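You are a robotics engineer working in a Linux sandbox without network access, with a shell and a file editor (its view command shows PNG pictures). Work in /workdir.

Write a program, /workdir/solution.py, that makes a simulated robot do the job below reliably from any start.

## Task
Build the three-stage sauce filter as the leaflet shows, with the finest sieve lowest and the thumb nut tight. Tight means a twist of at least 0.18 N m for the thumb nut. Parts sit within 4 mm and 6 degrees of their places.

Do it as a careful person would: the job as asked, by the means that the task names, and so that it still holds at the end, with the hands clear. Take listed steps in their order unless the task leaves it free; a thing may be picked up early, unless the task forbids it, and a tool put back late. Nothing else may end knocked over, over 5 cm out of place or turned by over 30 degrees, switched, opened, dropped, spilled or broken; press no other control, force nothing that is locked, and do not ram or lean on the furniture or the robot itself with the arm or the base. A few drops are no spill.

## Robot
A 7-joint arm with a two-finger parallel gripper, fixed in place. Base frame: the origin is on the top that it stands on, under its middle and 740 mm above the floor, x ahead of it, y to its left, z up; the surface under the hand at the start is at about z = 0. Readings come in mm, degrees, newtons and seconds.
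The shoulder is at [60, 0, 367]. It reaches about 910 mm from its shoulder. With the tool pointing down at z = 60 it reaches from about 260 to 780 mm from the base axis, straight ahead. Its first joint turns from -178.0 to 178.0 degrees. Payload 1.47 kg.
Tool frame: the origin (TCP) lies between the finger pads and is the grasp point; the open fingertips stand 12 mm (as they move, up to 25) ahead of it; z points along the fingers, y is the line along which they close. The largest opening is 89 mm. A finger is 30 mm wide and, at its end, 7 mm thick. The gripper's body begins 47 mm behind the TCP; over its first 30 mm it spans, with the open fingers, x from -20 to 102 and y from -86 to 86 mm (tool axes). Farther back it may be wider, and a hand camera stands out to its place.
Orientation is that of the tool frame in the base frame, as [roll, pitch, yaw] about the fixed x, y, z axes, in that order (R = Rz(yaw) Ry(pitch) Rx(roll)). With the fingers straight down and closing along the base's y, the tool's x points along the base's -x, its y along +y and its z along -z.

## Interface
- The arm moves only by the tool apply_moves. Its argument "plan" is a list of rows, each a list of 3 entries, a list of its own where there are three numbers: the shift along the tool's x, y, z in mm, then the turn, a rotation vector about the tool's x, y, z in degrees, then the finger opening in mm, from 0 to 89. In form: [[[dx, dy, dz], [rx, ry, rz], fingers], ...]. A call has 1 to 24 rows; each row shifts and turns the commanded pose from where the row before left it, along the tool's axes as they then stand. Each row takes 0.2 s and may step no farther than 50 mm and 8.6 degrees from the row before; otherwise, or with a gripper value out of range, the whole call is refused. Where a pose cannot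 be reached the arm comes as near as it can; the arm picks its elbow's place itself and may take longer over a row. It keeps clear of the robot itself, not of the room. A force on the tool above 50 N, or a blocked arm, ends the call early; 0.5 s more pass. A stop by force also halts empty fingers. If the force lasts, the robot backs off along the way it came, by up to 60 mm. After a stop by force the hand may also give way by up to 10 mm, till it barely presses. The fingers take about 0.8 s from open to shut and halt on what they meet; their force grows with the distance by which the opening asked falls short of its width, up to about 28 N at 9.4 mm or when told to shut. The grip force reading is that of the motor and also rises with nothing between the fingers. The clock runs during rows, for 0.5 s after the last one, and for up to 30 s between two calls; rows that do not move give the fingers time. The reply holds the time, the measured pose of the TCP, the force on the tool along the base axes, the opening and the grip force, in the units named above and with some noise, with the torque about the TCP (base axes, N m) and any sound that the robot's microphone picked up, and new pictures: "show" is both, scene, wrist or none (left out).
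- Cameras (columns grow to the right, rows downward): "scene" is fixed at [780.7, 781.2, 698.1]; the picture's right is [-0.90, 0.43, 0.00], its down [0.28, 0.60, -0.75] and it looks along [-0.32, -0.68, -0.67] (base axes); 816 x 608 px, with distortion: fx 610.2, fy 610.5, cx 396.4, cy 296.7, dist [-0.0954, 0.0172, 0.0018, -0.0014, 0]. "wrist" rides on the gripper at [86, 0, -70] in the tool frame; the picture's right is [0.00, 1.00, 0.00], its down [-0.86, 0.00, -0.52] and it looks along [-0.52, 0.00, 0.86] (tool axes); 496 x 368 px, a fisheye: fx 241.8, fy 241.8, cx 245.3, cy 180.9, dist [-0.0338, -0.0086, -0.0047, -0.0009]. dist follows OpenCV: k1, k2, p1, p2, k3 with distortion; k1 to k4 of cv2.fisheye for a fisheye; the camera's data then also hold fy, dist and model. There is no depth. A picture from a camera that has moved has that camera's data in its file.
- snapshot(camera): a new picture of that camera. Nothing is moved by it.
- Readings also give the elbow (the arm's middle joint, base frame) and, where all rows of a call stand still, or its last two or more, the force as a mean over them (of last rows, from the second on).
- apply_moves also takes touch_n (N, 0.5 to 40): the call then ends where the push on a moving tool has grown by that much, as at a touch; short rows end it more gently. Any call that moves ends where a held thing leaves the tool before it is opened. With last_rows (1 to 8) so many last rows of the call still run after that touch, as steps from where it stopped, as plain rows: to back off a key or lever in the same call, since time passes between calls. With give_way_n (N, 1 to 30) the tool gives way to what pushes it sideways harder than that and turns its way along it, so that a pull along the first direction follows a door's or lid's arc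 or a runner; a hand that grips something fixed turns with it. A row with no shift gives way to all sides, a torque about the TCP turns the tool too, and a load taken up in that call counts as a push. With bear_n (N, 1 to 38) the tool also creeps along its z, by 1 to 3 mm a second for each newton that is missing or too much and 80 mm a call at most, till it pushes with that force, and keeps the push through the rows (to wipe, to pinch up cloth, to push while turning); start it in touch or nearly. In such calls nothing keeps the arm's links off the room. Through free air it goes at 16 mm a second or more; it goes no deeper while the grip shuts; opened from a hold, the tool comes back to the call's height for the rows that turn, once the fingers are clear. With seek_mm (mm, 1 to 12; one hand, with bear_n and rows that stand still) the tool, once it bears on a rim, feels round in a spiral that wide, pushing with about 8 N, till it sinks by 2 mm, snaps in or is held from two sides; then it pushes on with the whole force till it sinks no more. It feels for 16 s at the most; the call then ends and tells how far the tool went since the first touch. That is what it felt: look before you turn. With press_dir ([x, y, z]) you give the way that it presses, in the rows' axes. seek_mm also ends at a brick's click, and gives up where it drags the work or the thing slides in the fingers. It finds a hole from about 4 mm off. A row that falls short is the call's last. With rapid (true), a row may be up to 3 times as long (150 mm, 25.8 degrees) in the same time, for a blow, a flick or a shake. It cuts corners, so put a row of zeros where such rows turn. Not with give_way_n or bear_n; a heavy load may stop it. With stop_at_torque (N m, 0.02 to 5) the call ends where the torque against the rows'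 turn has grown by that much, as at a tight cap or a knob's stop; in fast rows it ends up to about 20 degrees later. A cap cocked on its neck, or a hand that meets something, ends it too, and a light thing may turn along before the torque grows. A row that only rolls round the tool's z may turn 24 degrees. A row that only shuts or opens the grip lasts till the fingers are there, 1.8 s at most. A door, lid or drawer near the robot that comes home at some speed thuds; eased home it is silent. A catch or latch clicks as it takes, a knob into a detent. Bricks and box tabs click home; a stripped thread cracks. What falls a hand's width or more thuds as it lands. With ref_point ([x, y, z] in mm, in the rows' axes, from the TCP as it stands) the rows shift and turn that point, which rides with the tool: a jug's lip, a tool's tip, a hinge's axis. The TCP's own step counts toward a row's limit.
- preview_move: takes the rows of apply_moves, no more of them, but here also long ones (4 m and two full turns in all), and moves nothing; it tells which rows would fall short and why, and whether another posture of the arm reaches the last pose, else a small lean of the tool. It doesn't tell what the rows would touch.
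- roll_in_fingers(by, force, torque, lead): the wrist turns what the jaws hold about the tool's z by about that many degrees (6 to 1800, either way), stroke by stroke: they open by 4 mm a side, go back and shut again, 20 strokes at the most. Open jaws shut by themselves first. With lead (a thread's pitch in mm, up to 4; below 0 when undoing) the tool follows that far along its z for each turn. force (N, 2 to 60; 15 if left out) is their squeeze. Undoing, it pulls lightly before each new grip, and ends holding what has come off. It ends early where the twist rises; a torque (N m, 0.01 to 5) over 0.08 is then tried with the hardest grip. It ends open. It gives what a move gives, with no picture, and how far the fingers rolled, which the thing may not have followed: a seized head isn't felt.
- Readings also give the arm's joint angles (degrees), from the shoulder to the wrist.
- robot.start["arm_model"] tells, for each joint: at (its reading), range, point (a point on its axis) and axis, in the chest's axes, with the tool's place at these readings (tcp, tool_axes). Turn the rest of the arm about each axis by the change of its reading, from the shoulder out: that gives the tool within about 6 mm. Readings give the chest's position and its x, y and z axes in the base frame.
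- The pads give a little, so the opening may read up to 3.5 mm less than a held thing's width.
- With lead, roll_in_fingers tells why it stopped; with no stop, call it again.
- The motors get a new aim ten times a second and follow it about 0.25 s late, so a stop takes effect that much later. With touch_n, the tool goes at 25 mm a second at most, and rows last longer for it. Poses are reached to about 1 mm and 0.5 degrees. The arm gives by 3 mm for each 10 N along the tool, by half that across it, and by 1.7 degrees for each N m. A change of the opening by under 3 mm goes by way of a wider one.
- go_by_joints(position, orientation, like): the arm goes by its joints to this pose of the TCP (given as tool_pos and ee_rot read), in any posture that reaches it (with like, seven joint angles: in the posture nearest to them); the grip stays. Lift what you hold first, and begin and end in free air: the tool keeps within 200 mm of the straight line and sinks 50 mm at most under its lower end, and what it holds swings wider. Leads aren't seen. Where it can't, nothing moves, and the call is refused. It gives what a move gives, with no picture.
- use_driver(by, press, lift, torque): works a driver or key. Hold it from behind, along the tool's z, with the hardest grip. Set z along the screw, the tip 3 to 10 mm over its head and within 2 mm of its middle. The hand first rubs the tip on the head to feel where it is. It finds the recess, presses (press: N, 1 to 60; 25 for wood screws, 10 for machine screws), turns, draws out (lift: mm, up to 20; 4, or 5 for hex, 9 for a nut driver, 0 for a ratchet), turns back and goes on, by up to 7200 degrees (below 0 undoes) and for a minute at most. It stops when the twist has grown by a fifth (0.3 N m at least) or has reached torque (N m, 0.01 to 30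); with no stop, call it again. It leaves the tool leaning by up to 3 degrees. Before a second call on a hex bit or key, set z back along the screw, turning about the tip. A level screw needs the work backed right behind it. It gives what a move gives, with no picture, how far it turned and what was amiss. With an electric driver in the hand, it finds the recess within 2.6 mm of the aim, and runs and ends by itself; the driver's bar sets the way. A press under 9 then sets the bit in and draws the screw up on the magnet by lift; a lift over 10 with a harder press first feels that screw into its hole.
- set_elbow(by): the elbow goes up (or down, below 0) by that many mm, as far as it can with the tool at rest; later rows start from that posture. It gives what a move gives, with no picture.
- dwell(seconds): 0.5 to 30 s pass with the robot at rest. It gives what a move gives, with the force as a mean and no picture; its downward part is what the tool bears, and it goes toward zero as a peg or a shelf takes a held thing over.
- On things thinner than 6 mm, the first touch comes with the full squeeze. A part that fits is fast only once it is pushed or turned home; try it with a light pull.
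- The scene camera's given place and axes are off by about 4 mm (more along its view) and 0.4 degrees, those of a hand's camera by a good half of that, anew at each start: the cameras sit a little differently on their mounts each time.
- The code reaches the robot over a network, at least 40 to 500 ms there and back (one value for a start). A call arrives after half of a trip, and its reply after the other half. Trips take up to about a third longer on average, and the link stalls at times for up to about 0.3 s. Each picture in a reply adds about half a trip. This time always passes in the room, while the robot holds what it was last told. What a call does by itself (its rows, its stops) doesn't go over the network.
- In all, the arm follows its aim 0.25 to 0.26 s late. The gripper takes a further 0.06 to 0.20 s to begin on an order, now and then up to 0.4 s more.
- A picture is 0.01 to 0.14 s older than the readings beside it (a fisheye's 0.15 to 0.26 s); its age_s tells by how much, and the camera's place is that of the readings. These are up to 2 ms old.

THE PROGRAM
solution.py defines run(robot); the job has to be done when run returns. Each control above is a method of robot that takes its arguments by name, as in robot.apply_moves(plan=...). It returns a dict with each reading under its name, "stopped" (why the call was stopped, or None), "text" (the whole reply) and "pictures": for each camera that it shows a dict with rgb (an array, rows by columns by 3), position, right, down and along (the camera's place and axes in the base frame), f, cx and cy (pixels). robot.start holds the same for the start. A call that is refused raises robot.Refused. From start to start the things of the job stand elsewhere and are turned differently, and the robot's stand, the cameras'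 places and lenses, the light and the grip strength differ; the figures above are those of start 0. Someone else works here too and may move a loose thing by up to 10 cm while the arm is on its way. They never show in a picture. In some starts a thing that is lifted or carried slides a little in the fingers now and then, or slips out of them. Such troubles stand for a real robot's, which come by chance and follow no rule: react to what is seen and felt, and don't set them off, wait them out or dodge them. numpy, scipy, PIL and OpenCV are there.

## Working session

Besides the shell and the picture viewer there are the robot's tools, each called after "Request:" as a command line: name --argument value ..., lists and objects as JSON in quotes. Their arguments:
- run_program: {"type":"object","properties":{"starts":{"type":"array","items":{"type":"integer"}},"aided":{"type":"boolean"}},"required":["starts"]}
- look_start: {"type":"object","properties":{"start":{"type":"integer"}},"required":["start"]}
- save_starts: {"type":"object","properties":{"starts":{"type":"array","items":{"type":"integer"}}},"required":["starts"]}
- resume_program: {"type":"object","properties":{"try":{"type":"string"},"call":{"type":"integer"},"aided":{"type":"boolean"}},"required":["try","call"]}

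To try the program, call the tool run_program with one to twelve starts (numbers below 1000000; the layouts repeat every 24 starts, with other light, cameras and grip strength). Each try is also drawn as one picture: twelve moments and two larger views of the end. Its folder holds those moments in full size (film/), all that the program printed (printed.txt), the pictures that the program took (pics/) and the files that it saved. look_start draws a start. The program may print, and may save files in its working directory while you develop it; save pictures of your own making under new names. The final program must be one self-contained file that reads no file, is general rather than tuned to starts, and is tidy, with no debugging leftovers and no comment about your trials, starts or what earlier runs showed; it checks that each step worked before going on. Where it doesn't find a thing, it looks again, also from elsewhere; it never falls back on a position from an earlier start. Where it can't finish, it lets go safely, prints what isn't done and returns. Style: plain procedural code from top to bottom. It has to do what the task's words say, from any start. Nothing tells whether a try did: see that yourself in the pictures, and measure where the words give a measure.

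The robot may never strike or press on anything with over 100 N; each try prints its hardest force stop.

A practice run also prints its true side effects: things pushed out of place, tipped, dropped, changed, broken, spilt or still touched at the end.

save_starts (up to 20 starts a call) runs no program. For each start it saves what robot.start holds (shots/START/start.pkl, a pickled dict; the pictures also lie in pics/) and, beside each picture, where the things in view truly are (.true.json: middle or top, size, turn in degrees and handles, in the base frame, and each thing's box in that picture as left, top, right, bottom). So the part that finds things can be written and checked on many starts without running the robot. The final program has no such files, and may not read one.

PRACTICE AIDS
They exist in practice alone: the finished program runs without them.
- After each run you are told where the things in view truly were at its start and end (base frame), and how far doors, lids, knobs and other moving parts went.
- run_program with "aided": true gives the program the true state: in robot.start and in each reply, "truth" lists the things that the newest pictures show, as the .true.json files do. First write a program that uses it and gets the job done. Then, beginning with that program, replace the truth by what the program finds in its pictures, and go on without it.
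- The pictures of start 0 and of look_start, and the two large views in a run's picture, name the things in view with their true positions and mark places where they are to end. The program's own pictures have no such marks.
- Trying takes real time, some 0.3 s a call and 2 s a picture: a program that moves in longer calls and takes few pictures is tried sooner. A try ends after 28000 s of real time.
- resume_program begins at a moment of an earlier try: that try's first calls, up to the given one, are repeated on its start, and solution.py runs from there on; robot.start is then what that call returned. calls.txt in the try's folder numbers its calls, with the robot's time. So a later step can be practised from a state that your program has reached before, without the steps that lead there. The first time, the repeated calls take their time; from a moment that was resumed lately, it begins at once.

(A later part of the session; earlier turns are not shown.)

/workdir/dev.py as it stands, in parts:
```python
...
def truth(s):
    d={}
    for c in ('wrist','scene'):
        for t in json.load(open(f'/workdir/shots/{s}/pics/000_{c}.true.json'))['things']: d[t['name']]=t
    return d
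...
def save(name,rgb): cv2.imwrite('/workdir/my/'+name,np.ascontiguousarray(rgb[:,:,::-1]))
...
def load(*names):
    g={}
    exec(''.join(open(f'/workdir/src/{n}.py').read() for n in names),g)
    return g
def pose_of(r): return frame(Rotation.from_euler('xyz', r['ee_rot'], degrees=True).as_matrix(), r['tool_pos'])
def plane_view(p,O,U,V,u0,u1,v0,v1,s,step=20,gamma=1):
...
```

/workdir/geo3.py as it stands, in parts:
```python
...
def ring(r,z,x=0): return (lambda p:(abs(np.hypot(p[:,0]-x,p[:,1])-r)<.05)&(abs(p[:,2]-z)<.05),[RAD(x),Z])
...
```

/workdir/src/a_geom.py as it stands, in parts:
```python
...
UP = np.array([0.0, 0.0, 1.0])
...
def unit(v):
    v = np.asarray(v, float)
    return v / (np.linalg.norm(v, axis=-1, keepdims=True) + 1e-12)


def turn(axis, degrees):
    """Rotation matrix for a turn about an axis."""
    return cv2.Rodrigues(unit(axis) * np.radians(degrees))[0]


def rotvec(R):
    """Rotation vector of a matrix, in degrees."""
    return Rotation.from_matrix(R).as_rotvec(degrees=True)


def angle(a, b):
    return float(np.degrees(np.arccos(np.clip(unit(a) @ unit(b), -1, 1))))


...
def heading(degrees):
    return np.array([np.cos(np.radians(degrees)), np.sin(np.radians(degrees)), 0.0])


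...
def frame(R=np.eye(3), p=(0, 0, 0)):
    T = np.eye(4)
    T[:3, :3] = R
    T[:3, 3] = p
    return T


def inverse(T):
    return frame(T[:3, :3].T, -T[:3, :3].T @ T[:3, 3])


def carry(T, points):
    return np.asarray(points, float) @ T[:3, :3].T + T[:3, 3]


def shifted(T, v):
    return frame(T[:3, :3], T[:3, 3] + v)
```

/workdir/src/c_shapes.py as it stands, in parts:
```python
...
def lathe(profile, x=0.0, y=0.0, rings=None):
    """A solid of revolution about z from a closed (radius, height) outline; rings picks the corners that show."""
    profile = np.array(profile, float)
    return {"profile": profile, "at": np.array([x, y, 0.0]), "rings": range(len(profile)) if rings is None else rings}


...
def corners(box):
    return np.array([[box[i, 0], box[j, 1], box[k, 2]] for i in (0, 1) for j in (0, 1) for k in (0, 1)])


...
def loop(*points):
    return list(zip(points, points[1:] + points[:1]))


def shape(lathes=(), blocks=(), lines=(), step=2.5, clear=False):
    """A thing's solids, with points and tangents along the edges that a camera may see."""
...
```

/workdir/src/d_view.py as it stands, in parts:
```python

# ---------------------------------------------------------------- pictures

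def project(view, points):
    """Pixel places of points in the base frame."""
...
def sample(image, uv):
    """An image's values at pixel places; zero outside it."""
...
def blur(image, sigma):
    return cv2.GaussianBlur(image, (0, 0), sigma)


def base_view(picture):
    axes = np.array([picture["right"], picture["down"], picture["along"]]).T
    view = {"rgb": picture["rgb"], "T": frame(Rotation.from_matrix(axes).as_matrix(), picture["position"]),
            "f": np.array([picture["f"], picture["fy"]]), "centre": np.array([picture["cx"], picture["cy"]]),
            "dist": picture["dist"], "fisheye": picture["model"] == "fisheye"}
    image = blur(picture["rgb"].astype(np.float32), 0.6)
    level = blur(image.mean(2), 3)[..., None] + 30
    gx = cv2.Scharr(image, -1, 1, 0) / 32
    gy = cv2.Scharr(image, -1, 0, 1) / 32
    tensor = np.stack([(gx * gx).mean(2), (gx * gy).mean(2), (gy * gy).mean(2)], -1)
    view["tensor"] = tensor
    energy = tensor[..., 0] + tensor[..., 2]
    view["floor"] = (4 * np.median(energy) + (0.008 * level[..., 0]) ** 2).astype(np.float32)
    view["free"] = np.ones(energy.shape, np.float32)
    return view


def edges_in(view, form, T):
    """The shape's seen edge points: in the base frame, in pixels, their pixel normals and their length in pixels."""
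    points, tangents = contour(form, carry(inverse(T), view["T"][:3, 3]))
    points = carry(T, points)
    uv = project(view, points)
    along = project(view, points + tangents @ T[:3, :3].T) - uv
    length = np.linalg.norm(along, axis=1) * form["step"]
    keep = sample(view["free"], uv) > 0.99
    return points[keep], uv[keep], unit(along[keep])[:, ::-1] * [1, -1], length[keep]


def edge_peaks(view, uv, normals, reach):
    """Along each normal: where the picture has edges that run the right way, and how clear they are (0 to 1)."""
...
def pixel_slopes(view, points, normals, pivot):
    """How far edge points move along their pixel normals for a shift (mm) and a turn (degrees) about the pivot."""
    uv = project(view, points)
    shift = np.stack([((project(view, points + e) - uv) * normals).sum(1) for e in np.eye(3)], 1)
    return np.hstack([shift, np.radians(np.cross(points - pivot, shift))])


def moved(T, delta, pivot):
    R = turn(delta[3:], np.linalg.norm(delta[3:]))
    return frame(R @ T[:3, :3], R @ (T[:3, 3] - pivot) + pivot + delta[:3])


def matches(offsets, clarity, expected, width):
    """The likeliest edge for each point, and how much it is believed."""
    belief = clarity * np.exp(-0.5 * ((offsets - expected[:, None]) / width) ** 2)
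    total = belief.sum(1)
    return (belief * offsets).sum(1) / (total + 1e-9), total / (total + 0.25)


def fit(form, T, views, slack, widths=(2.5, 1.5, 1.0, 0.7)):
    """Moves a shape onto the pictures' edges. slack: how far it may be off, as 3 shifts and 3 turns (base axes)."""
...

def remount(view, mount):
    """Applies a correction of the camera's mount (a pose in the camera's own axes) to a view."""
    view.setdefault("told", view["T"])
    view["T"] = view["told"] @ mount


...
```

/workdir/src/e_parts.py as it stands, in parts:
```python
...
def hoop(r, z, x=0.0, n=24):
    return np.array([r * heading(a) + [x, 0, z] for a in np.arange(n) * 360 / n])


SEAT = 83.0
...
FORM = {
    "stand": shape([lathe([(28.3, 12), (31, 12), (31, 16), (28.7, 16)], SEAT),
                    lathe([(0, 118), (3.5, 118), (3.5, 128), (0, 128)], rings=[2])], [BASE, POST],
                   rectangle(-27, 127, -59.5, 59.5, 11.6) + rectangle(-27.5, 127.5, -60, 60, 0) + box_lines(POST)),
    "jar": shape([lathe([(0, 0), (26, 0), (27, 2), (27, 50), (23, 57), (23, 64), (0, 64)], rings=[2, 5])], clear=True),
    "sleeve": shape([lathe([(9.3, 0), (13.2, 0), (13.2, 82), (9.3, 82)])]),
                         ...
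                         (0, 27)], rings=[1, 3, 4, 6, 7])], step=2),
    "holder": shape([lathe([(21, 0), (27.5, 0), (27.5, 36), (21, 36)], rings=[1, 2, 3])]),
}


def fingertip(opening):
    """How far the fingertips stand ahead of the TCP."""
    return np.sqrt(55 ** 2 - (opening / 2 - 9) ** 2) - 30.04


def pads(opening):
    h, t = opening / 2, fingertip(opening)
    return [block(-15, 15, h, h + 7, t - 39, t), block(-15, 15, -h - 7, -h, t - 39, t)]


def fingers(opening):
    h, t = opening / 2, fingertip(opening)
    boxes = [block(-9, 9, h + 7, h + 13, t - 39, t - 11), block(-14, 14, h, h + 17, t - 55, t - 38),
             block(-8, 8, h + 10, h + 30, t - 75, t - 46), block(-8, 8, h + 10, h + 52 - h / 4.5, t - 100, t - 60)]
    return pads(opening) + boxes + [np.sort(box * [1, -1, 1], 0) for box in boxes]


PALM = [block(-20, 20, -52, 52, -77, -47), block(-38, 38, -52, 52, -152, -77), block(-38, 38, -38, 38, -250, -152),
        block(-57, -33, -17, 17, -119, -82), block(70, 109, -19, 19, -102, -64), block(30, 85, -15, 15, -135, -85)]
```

View /workdir/my/a.png

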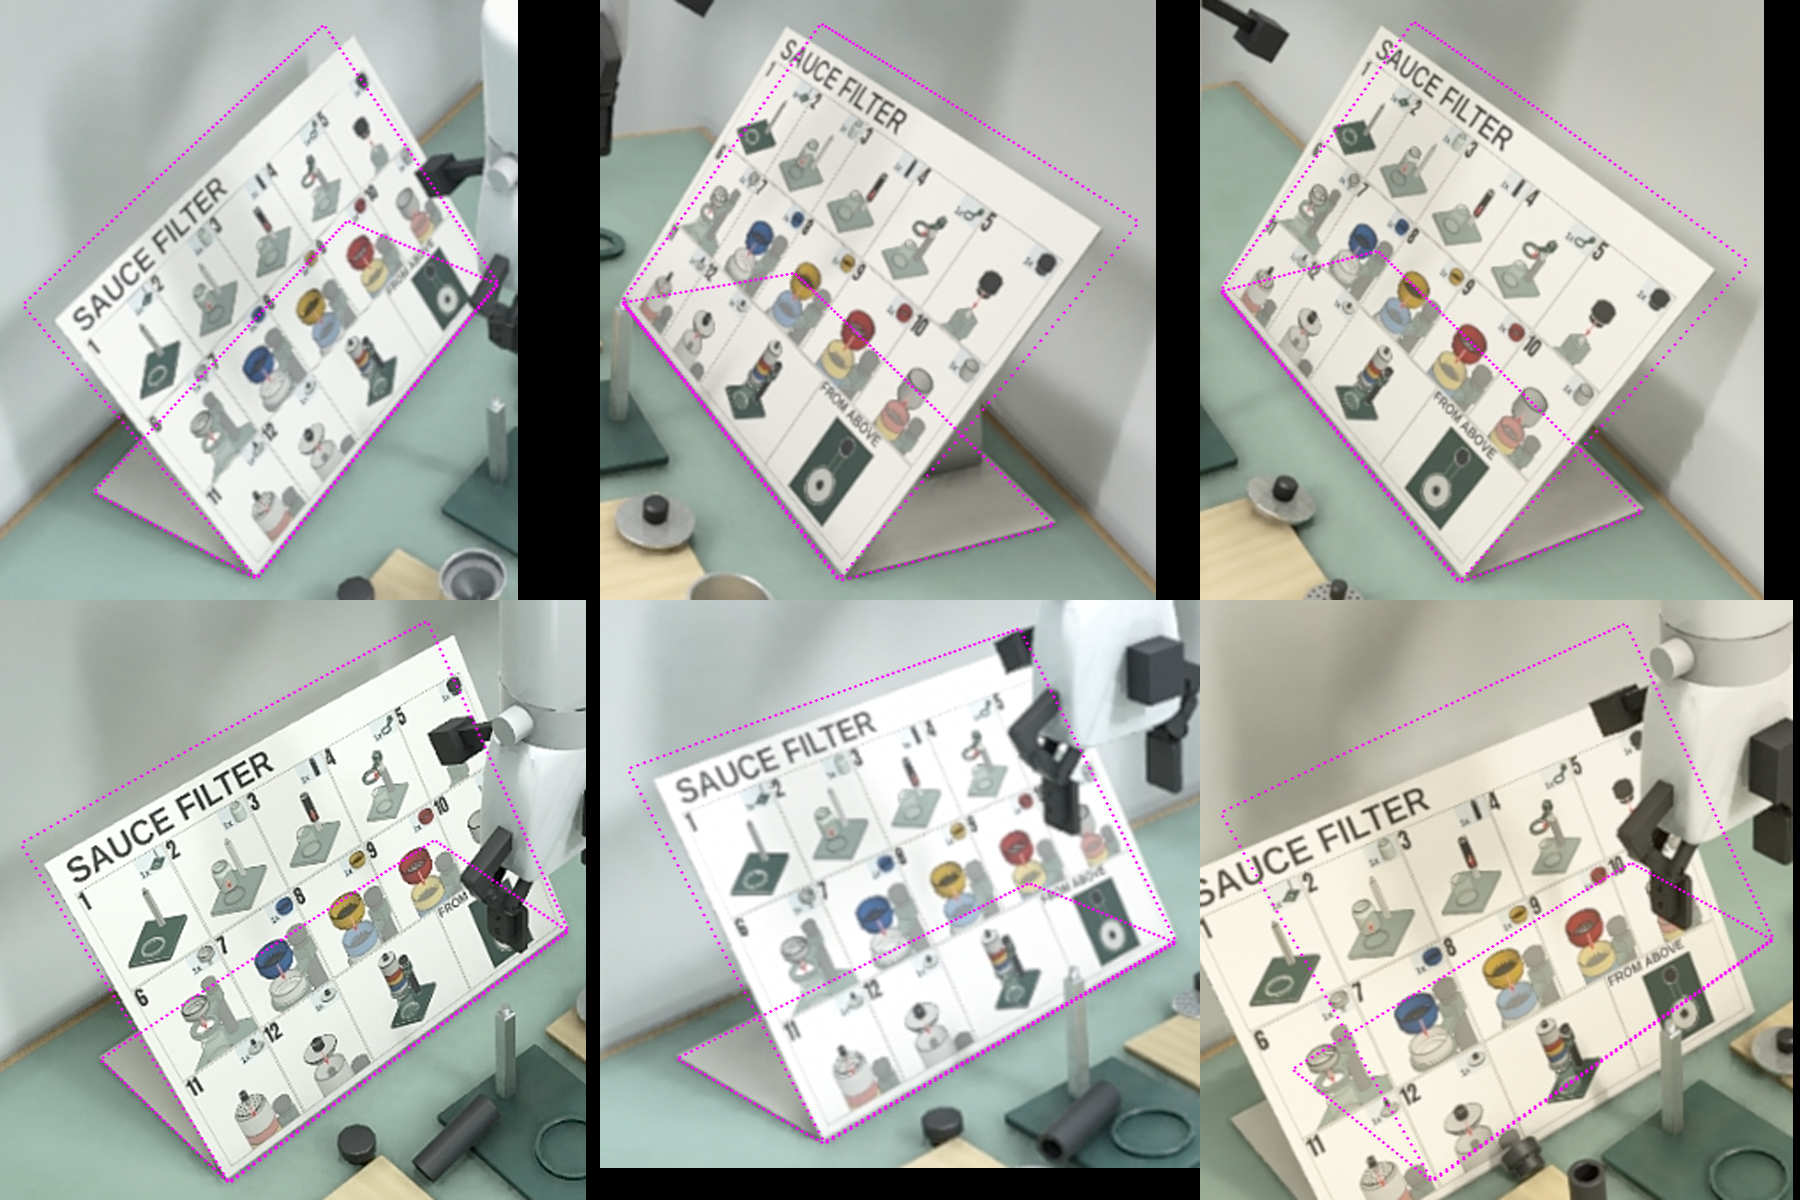

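```bash
cd /workdir; python3 - <<'E'
s=open('src/d_view.py').read()
a=s.index('def base_view'); b=s.index('def edges_in')
s=s[:a]+'''def base_view(picture):
    axes = np.array([picture["right"], picture["down"], picture["along"]]).T
    view = {"rgb": picture["rgb"], "T": frame(Rotation.from_matrix(axes).as_matrix(), picture["position"]),
            "f": np.array([picture["f"], picture["fy"]]), "centre": np.array([picture["cx"], picture["cy"]]),
            "dist": picture["dist"], "fisheye": picture["model"] == "fisheye", "fields": {}}
    image = blur(picture["rgb"].astype(np.float32), 0.6)
    gx, gy = cv2.Scharr(image, -1, 1, 0) / 32, cv2.Scharr(image, -1, 0, 1) / 32
    view["tensor"] = np.stack([(gx * gx).mean(2), (gx * gy).mean(2), (gy * gy).mean(2)], -1)
    energy = view["tensor"][..., 0] + view["tensor"][..., 2]
    view["floor"] = (4 * np.median(energy) + (0.008 * (blur(image.mean(2), 3) + 30)) ** 2).astype(np.float32)
    view["free"] = np.ones(energy.shape, np.float32)
    return view


def field(view, sigma):
    """Which way the picture's edges run, as the cosine and sine of twice the angle, smoothed by about sigma pixels."""
    level = int(np.clip(np.round(2 * np.log2(sigma)), -1, 6))
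    if level not in view["fields"]:
        xx, xy, yy = np.moveaxis(view["tensor"], -1, 0)
        ways = np.stack([xx - yy, 2 * xy], -1) * (view["free"] / (xx + yy + view["floor"]))[..., None]
        view["fields"][level] = blur(ways, 2 ** (level / 2))
    return view["fields"][level]


'''+s[b:]
a=s.index('def remount')
s=s[:a]+'''def support(view, form, T):
    """The length in pixels of the shape's edges in a view, and how much of it the picture bears out."""
    _, uv, normals, length = edges_in(view, form, T)
    if not len(uv):
        return np.zeros(2)
    offsets, clarity = edge_peaks(view, uv, normals, 2)
    return np.array([length.sum(), length @ (clarity * np.exp(-0.5 * (offsets / 0.9) ** 2)).max(1)])


def calibrate(views, things, spread, widths=(2.5, 1.5, 1.0, 0.7)):
    """Finds the error of a camera's mount (a pose in its own axes) together with the poses of things.
    Each thing is [shape, pose, slack]; a pose of None stands for the hand."""
    mount = inverse(views[0]["told"]) @ views[0]["T"]
    slack = np.concatenate([spread] + [thing[2] for thing in things])
    prior = np.diag(1 / slack ** 2)
    gone = np.zeros(len(slack))
    gone[:6] = [*mount[:3, 3], *rotvec(mount[:3, :3])]
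    for width in widths:
        rows = []
        for view in views:
            R, eye = view["T"][:3, :3], view["T"][:3, 3]
            for i, (form, T, _) in enumerate(things):
                seen, T = (view, T) if T is not None else (dict(view, free=view["lens"]), view["tool"])
                points, uv, normals, length = edges_in(seen, form, T)
                if not len(points):
                    continue
                slopes = np.zeros((len(points), len(slack)))
                slopes[:, :6] = -(pixel_slopes(view, points, normals, eye).reshape(-1, 2, 3) @ R).reshape(-1, 6)
                slopes[:, 6 * i + 6:6 * i + 12] = pixel_slopes(view, points, normals, T[:3, 3])
                rows.append((slopes, np.minimum(length, 3) / 6,
                             *edge_peaks(seen, uv, normals, np.ceil(2.5 * width + 1))))
        slopes, weight, offsets, clarity = (np.concatenate(column) for column in zip(*rows))
        delta = np.zeros(len(slack))
        for _ in range(6):
            target, belief = matches(offsets, clarity, slopes @ delta, width)
            w = slopes.T * (weight * belief / width ** 2)
            delta = np.linalg.solve(w @ slopes + prior, w @ target - prior @ gone)
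        gone += delta
        mount = mount @ moved(np.eye(4), delta[:6], np.zeros(3))
        for view in views:
            view["T"] = view["told"] @ mount
        for i, thing in enumerate(things):
            if thing[1] is not None:
                thing[1] = moved(thing[1], delta[6 * i + 6:6 * i + 12], thing[1][:3, 3])
    return mount
'''
open('src/d_view.py','w').write(s)
s=open('src/e_parts.py').read()
s=s.replace('''rings=[1, 2, 3])]),
}''','''rings=[1, 2, 3])]),
    "leaflet": shape(lines=loop((0, -210, 2), (0, 210, 2), (152, 210, 265), (152, -210, 265)), step=10),
}

# Each thing's colour, and points that have this colour from whatever side they are seen.
SKIN = {
    "stand": ("green", np.vstack([hoop(45, 12, 60), hoop(18, 12, 60, 8)])),
    "jar": ("pale", hoop(15, 30)),
    "sleeve": ("black", np.vstack([hoop(9, z, n=6) for z in (8, 30, 52, 74)])),
    "arm": ("green", np.vstack([hoop(28, 4, SEAT, 12), hoop(9, 12, n=8), hoop(4, 4, 35, 4)])),
    "nut": ("black", hoop(11, 16)),
    "funnel": ("pale", hoop(27.5, 48)),
    "blue": ("blue", hoop(27.5, 21)),
    "yellow": ("yellow", hoop(27.5, 21)),
    "red": ("red", hoop(27.5, 21)),
    "cup": ("pale", hoop(27.5, 39)),
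    "plate": ("black", hoop(3, 24)),
    "lid": ("black", hoop(6, 19)),
    "holder": ("brown", hoop(24, 28)),
    "leaflet": ("white", np.array([[152 * k, y, 265 * k] for k in (0.03, 0.4, 0.95) for y in range(-200, 201, 50)])),
}

# Ranges of log(red / green), log(blue / green) and brightness, all measured against the table top.
TINT = {
    "blue": [(-9, 0.1), (0.3, 9), (0, 9)],
    "yellow": [(0.12, 0.55), (-9, -0.4), (0.2, 9)],
    "red": [(0.55, 9), (-0.4, 9), (0, 9)],
    "brown": [(0.3, 0.8), (-0.8, -0.1), (0.1, 1.1)],
    "black": [(-0.08, 0.3), (-0.2, 0.3), (-1, 0.68)],
    "green": [(-9, 0.02), (-0.15, 0.25), (-1, 0.75)],
    "pale": [(-0.25, 0.32), (-0.3, 0.28), (0.45, 9)],
    "white": [(0.02, 0.25), (0.03, 0.3), (0.8, 9)],
}''')
s+='''FINGER_EDGES = shape(lines=[np.array(line) * [1, side, 1] for side in (-1, 1) for line in (
    [(15, 47, 10.4), (15, 50.5, 10.4)], [(12, 44.4, 10.2), (-12, 44.4, 10.2)], [(-15, 44.4, 7), (-15, 44.4, -22)],
    [(15, 51.7, 10), (15, 51.7, 2)], [(9, 57.4, -3), (9, 57.4, -16)])], step=1.5)
'''
open('src/e_parts.py','w').write(s)
E
cat > src/f_find.py <<'E'


# ---------------------------------------------------------------- finding things

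cameras = {}
SIDES = {"stand": 24, "arm": 24}


def pose_of(reply):
    return frame(Rotation.from_euler("xyz", reply["ee_rot"], degrees=True).as_matrix(), reply["tool_pos"])


def cover(view, points, margin):
    """Marks the part of a picture that some points enclose as hidden."""
    hull = cv2.convexHull(np.round(project(view, points)).astype(np.int32))
    cv2.fillConvexPoly(view["free"], hull, 0)
    cv2.polylines(view["free"], [hull], True, 0, 2 * margin)


def wrist_view(reply):
    view = base_view(reply["pictures"]["wrist"])
    tool = view["tool"] = pose_of(reply)
    camera = view["camera"] = cameras.setdefault("wrist", {"told": inverse(tool) @ view["T"], "mount": np.eye(4)})
    view["told"] = tool @ camera["told"]
    view["T"] = view["told"] @ camera["mount"]
    rows, columns = np.indices(view["free"].shape)
    view["free"][np.hypot(columns - view["centre"][0], rows - view["centre"][1]) > 0.97 * view["f"][0]] = 0
    view["lens"] = view["free"].copy()
    for box in fingers(reply["opening"]) + PALM[:1]:
        cover(view, carry(tool, corners(box)), 3)
    return view


def scene_view(reply):
    view = base_view(reply["pictures"]["scene"])
    camera = view["camera"] = cameras.setdefault("scene", {"mount": np.eye(4)})
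    view["told"] = view["T"]
    view["T"] = view["told"] @ camera["mount"]
    for box in fingers(reply["opening"]) + PALM:
        cover(view, carry(pose_of(reply), corners(box)), 4)
    return view


def spots(centre, radius, step):
    """A square grid of places round a centre."""
    a = np.arange(-(radius // step), radius // step + 1) * step
    return np.stack(np.meshgrid(a, a, [0.0]), -1)[:, :, 0] + centre


def learn_table(views, centre):
    """Notes the colour that the table top has for the camera of these views."""
    places = [project(view, spots(centre, 300, 10)) for view in views]
    colours = [sample(view["rgb"], uv)[sample(view["free"], uv) > 0.99] for view, uv in zip(views, places)]
    views[0]["camera"]["table"] = np.median(np.vstack(colours), 0)


def tinted(view, points, colour):
    """How well points show a colour (0 to 1), and whether they are in view."""
    uv = project(view, points)
    c = (sample(view["rgb"], uv) + 4.0) / (view["camera"]["table"] + 4)
    values = np.log(c[..., 0] / c[..., 1]), np.log(c[..., 2] / c[..., 1]), c.mean(-1)
    inside = [np.clip(np.minimum(v - low, high - v) / 0.08 + 0.5, 0, 1) for v, (low, high) in zip(values, TINT[colour])]
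    seen = sample(view["free"], uv) > 0.99
    return np.prod(inside, 0) * seen, seen


def annulus(inner, outer, step):
    offsets = spots(np.zeros(3), outer + step, step)
    r = np.linalg.norm(offsets, axis=-1)
    weight = np.clip(np.minimum(r - inner, outer - r) / step + 0.5, 0, 1)
    return (weight / weight.sum()).astype(np.float32), offsets


def colour_map(views, grid, step, colour, inner, outer):
    """Where the views agree that a ring or disc of a colour lies, with none of it round about."""
    shown, seen = np.moveaxis(np.array([tinted(view, grid, colour) for view in views], np.float32), 1, 0)
    agreed = ((np.sqrt(shown).sum(0) / (seen.sum(0) + 0.3)) ** 3).astype(np.float32)
    inside, outside = (cv2.filter2D(agreed, -1, annulus(a, b, step)[0])
                       for a, b in ((inner, outer), (outer + 20, outer + 30)))
    return inside - 0.7 * outside


def ring_map(views, grid, step, radius):
    """Where the views show the edge of a level ring."""
    weight, offsets = annulus(radius - 3, radius + 3, step)
    doubled = 2 * np.arctan2(offsets[..., 1], offsets[..., 0])
    total, count = 0, 0.7
    for view in views:
        uv = project(view, grid)
        xx, xy, yy = np.moveaxis(sample(view["tensor"], uv), -1, 0)
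        clarity = (xx + yy) / (xx + yy + sample(view["floor"], uv) + 1e-6)
        a = 0.5 * np.arctan2(2 * xy, xx - yy)
        dy, dx = (np.cos(a) * slope[..., 0] + np.sin(a) * slope[..., 1] for slope in np.gradient(uv, axis=(0, 1)))
        a, seen = 2 * np.arctan2(dy, dx), sample(view["free"], uv)
        for wave in (np.cos, np.sin):
            total += cv2.filter2D((wave(a) * clarity * seen).astype(np.float32), -1, weight * wave(doubled))
        count += seen
    return total / count


def summits(score, grid, count, apart):
    """The best few places of a score map, some way apart."""
    score, found = score.copy(), []
    while len(found) < count and score.max() > 0.02:
        found.append(grid.reshape(-1, 3)[score.argmax()])
        score[np.linalg.norm(grid - found[-1], axis=-1) < apart] = 0
    return found


def clues(name, views, centre, radius, taken):
    """Places where a thing may be, the likeliest first."""
    colour, step = SKIN[name][0], 2.5
    grid = spots(centre * [1, 1, 0], radius, step)
    if colour == "pale":
        heights = {"jar": (5, 57, 64, 74), "cup": (43, 53), "funnel": (52, 63)}[name]
        score = np.max([ring_map(views, grid + z * UP, step, 23 if z > 63 else 27) for z in heights], 0)
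    else:
        inner, outer, heights = {"stand": (-9, 55, [12]), "arm": (23, 33, [6, 16]), "nut": (-9, 14, [22]),
                                 "sleeve": (-9, 12, [20, 50]), "lid": (-9, 9, [25]), "plate": (-9, 6, [24, 34]),
                                 "holder": (21, 28, [40])}.get(name, (24, 30, [20, 30]))
        score = np.max([colour_map(views, grid + z * UP, step, colour, inner, outer) for z in heights], 0)
    for other, T in taken.items():
        if {name, other} != {"funnel", "holder"}:
            for point in carry(T, CORE.get(other, [])):
                score[np.hypot(*(grid - point)[..., :2].T).T < 22] = 0
    score[robot_gap(grid + 90 * UP) < 0] = 0
    return summits(score, grid, 2 if colour in ("blue", "yellow", "red") else 5, 30)


def robot_gap(points):
    """Distance of points from the robot's own plate and column."""
    plate = np.linalg.norm(np.maximum(abs(points - [0, 40, 50]) - [145, 170, 52], 0), axis=-1)
    return np.minimum(plate, np.hypot(points[..., 0] - 60, points[..., 1]) - 66) - 1e-3


def middle(name):
    """The point of a thing that its clues point at."""
    return np.array({"stand": [50.0, 0, 12], "arm": [SEAT, 0, 4]}.get(name, SKIN[name][1].mean(0)))


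CORE = {name: [[0, 0, z] for z in (5, form["points"][:, 2].max() - 5)] for name, form in FORM.items()}
CORE.update(stand=[[0, 0, 12]], arm=[[0, 0, 9], [40, 0, 4], [SEAT, 0, 4]], sleeve=[[0, 0, z] for z in (10, 41, 72)],
            leaflet=[[x, y, 0] for x in range(25, 200, 30) for y in range(-190, 191, 30)])


def rests(name, level):
    """Poses in which a thing may have come to rest, its middle over the origin; level ones or the others."""
    if name in ("stand", "arm"):
        turns = [turn(UP, a) for a in range(0, 360, 6)]
        poses = [(R, z) for R in turns for z in ((0,) if name == "stand" else (0, 10))] if level else [
            (R @ turn(axis, tilt), 0) for R in turns[::2] for axis, tilt in (([0, 1, 0], 7), ([0, 1, 0], -7),
                                                                              ([1, 0, 0], 13), ([1, 0, 0], -13))]
    elif level:
        poses = [(np.eye(3), z) for z in (0, 10)]
    else:
        leans = {"nut": [(15, 0), (63, 0), (63, 10), (90, 0), (90, 10)], "sleeve": [(90, 0), (90, 11), (76, 0)],
                 "holder": []}.get(name, [(10, 0), (21, 0)])
        poses = [(turn(heading(a), tilt), z) for tilt, z in leans for a in range(0, 360, 45 if tilt < 30 else 15)]
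    return [frame(R, -R @ middle(name) * [1, 1, 0] + (z - (FORM[name]["points"] @ R[2]).min()) * UP) for R, z in poses]


def sweep(name, T, views, radius, step):
    """Slides a pose over the table; gives the best score and where it was."""
    offsets = spots(np.zeros(3), radius, step).reshape(-1, 1, 3)
    colour, skin = SKIN[name]
    edge, shade, count = 0, 0, 1e-6
    for view in views:
        points, _, normals, length = edges_in(view, FORM[name], T)
        if len(points) < 20:
            continue
        pick = slice(None, None, len(points) // 70 + 1)
        nx, ny = normals[pick].T
        scale = view["f"][0] / np.linalg.norm(T[:3, 3] - view["T"][:3, 3])
        ways = sample(field(view, 0.6 * step * scale), project(view, points[pick] + offsets))
        edge += (ways[..., 0] * (nx * nx - ny * ny) + ways[..., 1] * 2 * nx * ny) @ unit(np.sqrt(length[pick])) ** 2
        shade += tinted(view, carry(T, skin[::2]) + offsets, colour)[0].mean(1)
        count += 1
    score = edge / (count + 0.5) * (0.3 + shade / count) + np.zeros(len(offsets))
    return score.max(), shifted(T, offsets[score.argmax(), 0])


def quality(name, T, views):
    """How well the views bear a pose out: the share of its edges that show, less where its colour is missing."""
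    length, shown = np.sum([support(view, FORM[name], T) for view in views], 0)
    colour, skin = SKIN[name]
    shade, seen = np.sum([tinted(view, carry(T, skin), colour) for view in views], (0, 2))
    return shown / (length + 40) * min(1, 0.3 + shade / (seen + 1e-6))


def settle(name, T, views):
    """Fits a pose to the views; a thing that is nearly level stands level."""
    if name in ("stand", "holder", "leaflet"):
        return fit(FORM[name], T, views, [8, 8, 0.01, 0.01, 0.01, 5])
    return fit(FORM[name], T, views, [5, 5, 4, 8, 8, 8 if name == "arm" else 3])


def search(name, views, centre, radius, taken):
    """The best pose for a thing within some way of a centre, with its quality."""
    best = (0.0, None)
    places = clues(name, views, centre, radius, taken)
    for level in (True, False):
        for place in places:
            reach = 35 if name in ("sleeve", "stand") else 15
            tries = [sweep(name, shifted(T, place), views, reach, 2.5) for T in rests(name, level)]
            for _, T in sorted(tries, key=lambda one: -one[0])[:1 if level else 3]:
                T = settle(name, T, views)
                best = max(best, (quality(name, T, views), T), key=lambda one: one[0])
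                if DEBUG: print("   ", name, level, place.round(), round(_, 2), round(quality(name, T, views), 2), carry(T, [0,0,0]).round(), round(angle(T[:3,2],UP)))
        if name == "stand":
            break
    return best
DEBUG=0
E
cat > t7.py <<'E'
from dev import *
import time
G=load('a_geom','b_kin','c_shapes','d_view','e_parts','f_find'); globals().update(G)
NM={'stand':'sieve stand','blue':'fine blue sieve','yellow':'medium yellow sieve','red':'coarse red sieve','arm':'ring arm','sleeve':'long sleeve','lid':'feed cup lid','plate':'splash plate','nut':'thumb nut','funnel':'steel funnel','cup':'feed cup','jar':'catch jar'}
def mid(n,T):
    p=FORM[n]['points']; return carry(T,(p.max(0)+p.min(0))/2)
def prep(s,run='009'):
    cameras.clear()
    L=[r for c,k,r in pickle.load(open(f'runs/{run}_start{s}/log.pkl','rb')) if 'pictures' in r and 'wrist' in r['pictures']]
    W=[wrist_view(r) for r in L]
    cameras['wrist']['mount']=calibrate(W,[[FINGER_EDGES,None,[1e-3]*6]],[3,3,3,.2,.2,.2],widths=(6,4,2.5,1.5,1,.7))
    W=[wrist_view(r) for r in L]
    Sc=[scene_view(r) for r in L]
    c=Sc[0]['T']; aim=c[:3,3]-c[:3,2]*c[2,3]/c[2,2]
    learn_table(W,aim); learn_table(Sc,aim)
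    return W,Sc,aim
if __name__=='__main__':
  G['DEBUG']=len(sys.argv)>2
  for s in eval(sys.argv[1]):
    W,Sc,aim=prep(s); tr=truth(s); print('start',s,cameras['wrist']['mount'][:3,3]); world={}
    for n in NM:
        t0=time.time(); q,T=search(n,W,aim,560,world); t=tr[NM[n]]
        if T is None: print(n,'none'); continue
        world[n]=T; e=mid(n,T)-t['centre']
        print('  ',n.ljust(7),'q %.2f'%q,e.round(1),'tilt',round(angle(T[:3,2],UP)),t['tilt'],'%.1fs'%(time.time()-t0),'BAD' if np.linalg.norm(e)>5 else '')
E
OMP_NUM_THREADS=1 OPENBLAS_NUM_THREADS=1 python3 t7.py "[0,10]"
```

```text
start 0 [-3.7   3.81 -1.29]
   stand   q 0.46 [ 2.  -0.5 -1. ] tilt 0 0 13.7s 
   blue    q 0.56 [-0.1  0.5 -1.3] tilt 0 0 1.3s 
   yellow  q 0.50 [ 0.7  0.7 -2.9] tilt 2 0 1.2s 
   red     q 0.55 [ 0.1  0.9 -1.3] tilt 1 0 1.0s 
   arm     q 0.60 [-0.3  0.5  0.7] tilt 0 0 15.6s 
   sleeve  q 0.61 [ 1.2 -0.3  1.8] tilt 0 0 12.6s 
   lid     q 0.55 [ 0.2  0.8 -1.7] tilt 17 16 2.1s 
   plate   q 0.45 [-0.   0.6 -2.5] tilt 0 0 1.9s 
   nut     q 0.56 [ 0.2  0.  -1.3] tilt 9 0 4.9s 
   funnel  q 0.55 [-0.2  0.9 -0.6] tilt 1 0 2.5s 
   cup     q 0.51 [1.3 1.9 0.3] tilt 2 0 2.2s 
   jar     q 0.31 [ 56.  -89.9  -9.1] tilt 23 0 2.9s BAD
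start 10 [ 0.21 -1.12 -2.6 ]
   stand   q 0.42 [ 1.1  1.1 -1. ] tilt 0 0 12.9s 
   blue    q 0.60 [ 0.9 -1.1 -2.9] tilt 1 0 1.0s 
   yellow  q 0.52 [-0.2  1.2 -2.4] tilt 1 0 1.0s 
   red     q 0.60 [ 0.8 -0.5 -2.1] tilt 0 0 1.0s 
   arm     q 0.54 [-0.4 -0.7 -2. ] tilt 2 0 15.4s 
   sleeve  q 0.51 [-0.  -0.4 -0.3] tilt 74 73 13.5s 
   lid     q 0.55 [-0.6 -0.9 -1.1] tilt 20 20 2.0s 
   plate   q 0.56 [-0.4  0.3 -0.2] tilt 1 0 2.0s 
   nut     q 0.38 [-0.2 -0.6  0. ] tilt 69 63 5.3s 
   funnel  q 0.54 [ 0.  -0.5 -0.8] tilt 1 0 2.8s 
   cup     q 0.47 [-0.7 -0.6 -1.7] tilt 21 17 2.6s 
   jar     q 0.46 [-2.3 -0.4 -0.2] tilt 3 0 2.9s 
```

```bash
cd /workdir; cat > t8.py <<'E'
from t7 import *
M=pickle.load(open('my/mounts.pkl','rb'))
ims=[]
for s in (0,1,4,10,16,19):
    W,Sc,aim=prep(s); t=truth(s)['catch jar']; c=np.array(t['centre'])
    for v in W[1:]+Sc[1:2]:
        if not v['fisheye']: v['T']=v['told']@M[s,'scene']
        uv=project(v,c); d=np.linalg.norm(v['T'][:3,3]-c); r=int(55*v['f'][0]/d)
        if sample(v['free'],uv[None])[0]<1: continue
        x,y=uv.astype(int); im=np.pad(v['rgb'],((50,50),(50,50),(0,0)),mode='edge')[y+50-r:y+50+r,x+50-r:x+50+r].astype(float)
        im=np.clip((im-im.mean())*2.2+128,0,255).astype(np.uint8)
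        ims.append(cv2.resize(im,(240,240),interpolation=cv2.INTER_CUBIC))
P=pickle.load(open('runs/009_start21/pics.pkl','rb'))
for i in (25,26,27): 
    im=P[i][1]['rgb'][60:340,105:385].astype(float); im=np.clip((im-120)*1.8+128,0,255).astype(np.uint8); ims.append(cv2.resize(im,(240,240),interpolation=cv2.INTER_AREA))
save('a.png',grid(ims,7))
E
python3 t8.py
```

```text
(no output)
```

View /workdir/my/a.png

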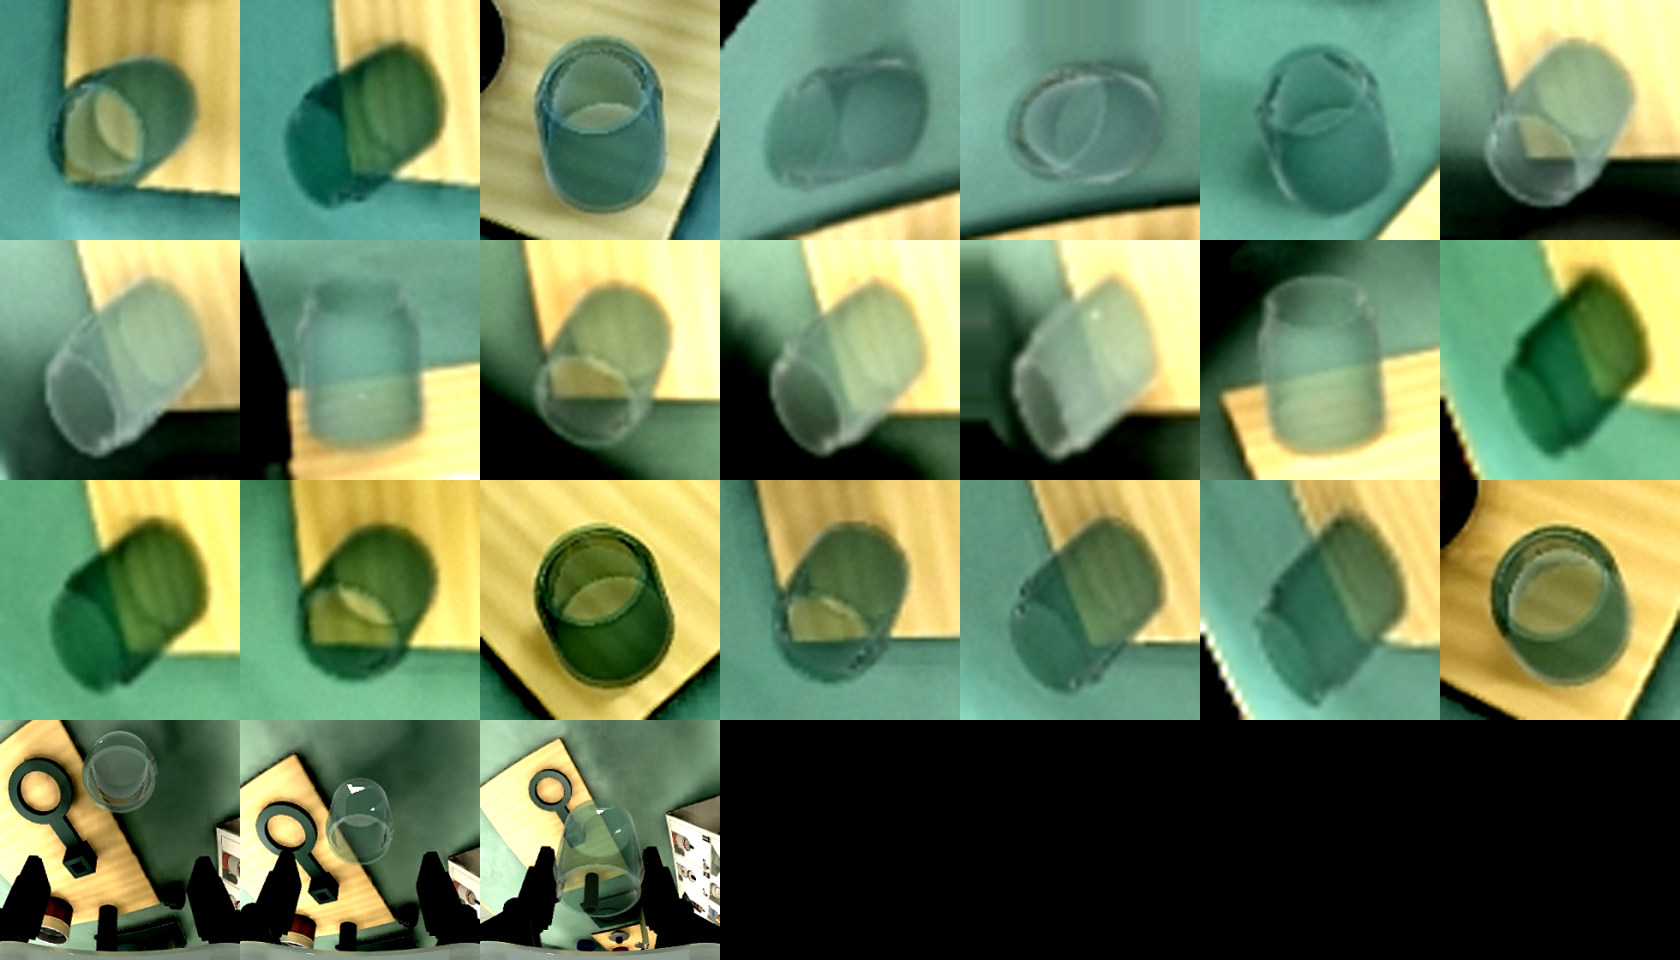

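```bash
cd /workdir; cat > t8.py <<'E'
from t7 import *
M=pickle.load(open('my/mounts.pkl','rb'))
D=[]
for s in (0,1,4,6,8,10,11,13,16,19):
    W,Sc,aim=prep(s); t=truth(s)['catch jar']; c=np.array(t['centre'])
    if t['tilt']: continue
    vs=W[1:]+Sc[1:2]
    for v in vs: v['T']=v['told']@(M[s] if v['fisheye'] else M[s,'scene'])
    D.append((vs,frame(p=c-[0,0,32])))
for z in (0,2,4,48,50,53,57,60,62,64):
    row=[]
    for r in (19,20,21,22,23,24,25,26,27,28):
        f=shape([lathe([(r,z)])],clear=True); a=np.sum([support(v,f,T) for vs,T in D for v in vs],0); row.append(a[1]/a[0])
    print(z,np.array(row))
for vs,T in D: print(quality('jar',T,vs),[ (lambda a:round(a[1]/(a[0]+1e-9),2))(support(v,FORM['jar'],T)) for v in vs], [round(float(tinted(v,carry(T,SKIN['jar'][1]),'pale')[0].mean()),2) for v in vs], [np.median(v['floor']).round(1) for v in vs], np.median(vs[0]['tensor'][...,0])*8)
E
python3 t8.py
```

```text
0 [0.05 0.07 0.1  0.16 0.24 0.32 0.38 0.43 0.41 0.32]
2 [0.04 0.05 0.07 0.12 0.2  0.29 0.37 0.4  0.41 0.36]
4 [0.04 0.06 0.07 0.11 0.17 0.25 0.3  0.32 0.33 0.34]
48 [0.11 0.11 0.1  0.09 0.08 0.09 0.12 0.15 0.19 0.18]
50 [0.13 0.12 0.1  0.09 0.09 0.09 0.12 0.16 0.2  0.18]
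53 [0.16 0.14 0.12 0.11 0.11 0.11 0.14 0.19 0.2  0.17]
57 [0.18 0.18 0.17 0.17 0.16 0.19 0.23 0.23 0.2  0.16]
60 [0.21 0.23 0.24 0.26 0.29 0.3  0.27 0.22 0.17 0.14]
62 [0.22 0.27 0.32 0.36 0.38 0.32 0.25 0.18 0.13 0.1 ]
64 [0.22 0.29 0.37 0.42 0.39 0.3  0.2  0.13 0.09 0.07]
0.4558722938021158 [np.float64(0.41), np.float64(0.47), np.float64(0.65), np.float64(0.52)] [1.0, 1.0, 0.0, 1.0] [np.float32(8.8), np.float32(9.5), np.float32(8.0), np.float32(4.3)] 4.391347
0.26013691613213946 [np.float64(0.0), np.float64(0.31), np.float64(0.18), np.float64(0.36)] [0.0, 1.0, 1.0, 1.0] [np.float32(6.8), np.float32(6.0), np.float32(6.6), np.float32(4.5)] 3.771719
0.3616166191024653 [np.float64(0.46), np.float64(0.37), np.float64(0.6), np.float64(0.3)] [1.0, 1.0, 0.0, 1.0] [np.float32(6.5), np.float32(6.8), np.float32(5.8), np.float32(4.6)] 3.1702867
0.3635422233997551 [np.float64(0.54), np.float64(0.3), np.float64(0.25), np.float64(0.55)] [0.0, 1.0, 1.0, 1.0] [np.float32(8.2), np.float32(8.3), np.float32(7.6), np.float32(3.5)] 4.717004
0.41217752179535994 [np.float64(0.39), np.float64(0.43), np.float64(0.39), np.float64(0.47)] [1.0, 1.0, 1.0, 1.0] [np.float32(6.9), np.float32(9.4), np.float32(9.1), np.float32(4.0)] 3.913391
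0.38827697599116034 [np.float64(0.36), np.float64(0.46), np.float64(0.43), np.float64(0.42)] [1.0, 1.0, 1.0, 1.0] [np.float32(8.8), np.float32(9.7), np.float32(9.0), np.float32(4.2)] 4.0896482
0.3935494560375173 [np.float64(0.43), np.float64(0.45), np.float64(0.4), np.float64(0.4)] [1.0, 1.0, 1.0, 1.0] [np.float32(7.1), np.float32(8.1), np.float32(8.8), np.float32(4.8)] 3.6669645
0.4033315312455751 [np.float64(0.45), np.float64(0.45), np.float64(0.39), np.float64(0.45)] [0.58, 1.0, 1.0, 1.0] [np.float32(8.0), np.float32(8.4), np.float32(7.5), np.float32(5.1)] 3.4572797
0.40795201090729893 [np.float64(0.36), np.float64(0.37), np.float64(0.32), np.float64(0.58)] [1.0, 1.0, 1.0, 1.0] [np.float32(9.0), np.float32(8.4), np.float32(7.7), np.float32(4.3)] 4.909591
0.43003107690906206 [np.float64(0.39), np.float64(0.42), np.float64(0.5), np.float64(0.51)] [1.0, 1.0, 1.0, 1.0] [np.float32(7.5), np.float32(7.4), np.float32(7.3), np.float32(5.1)] 3.4881525
```

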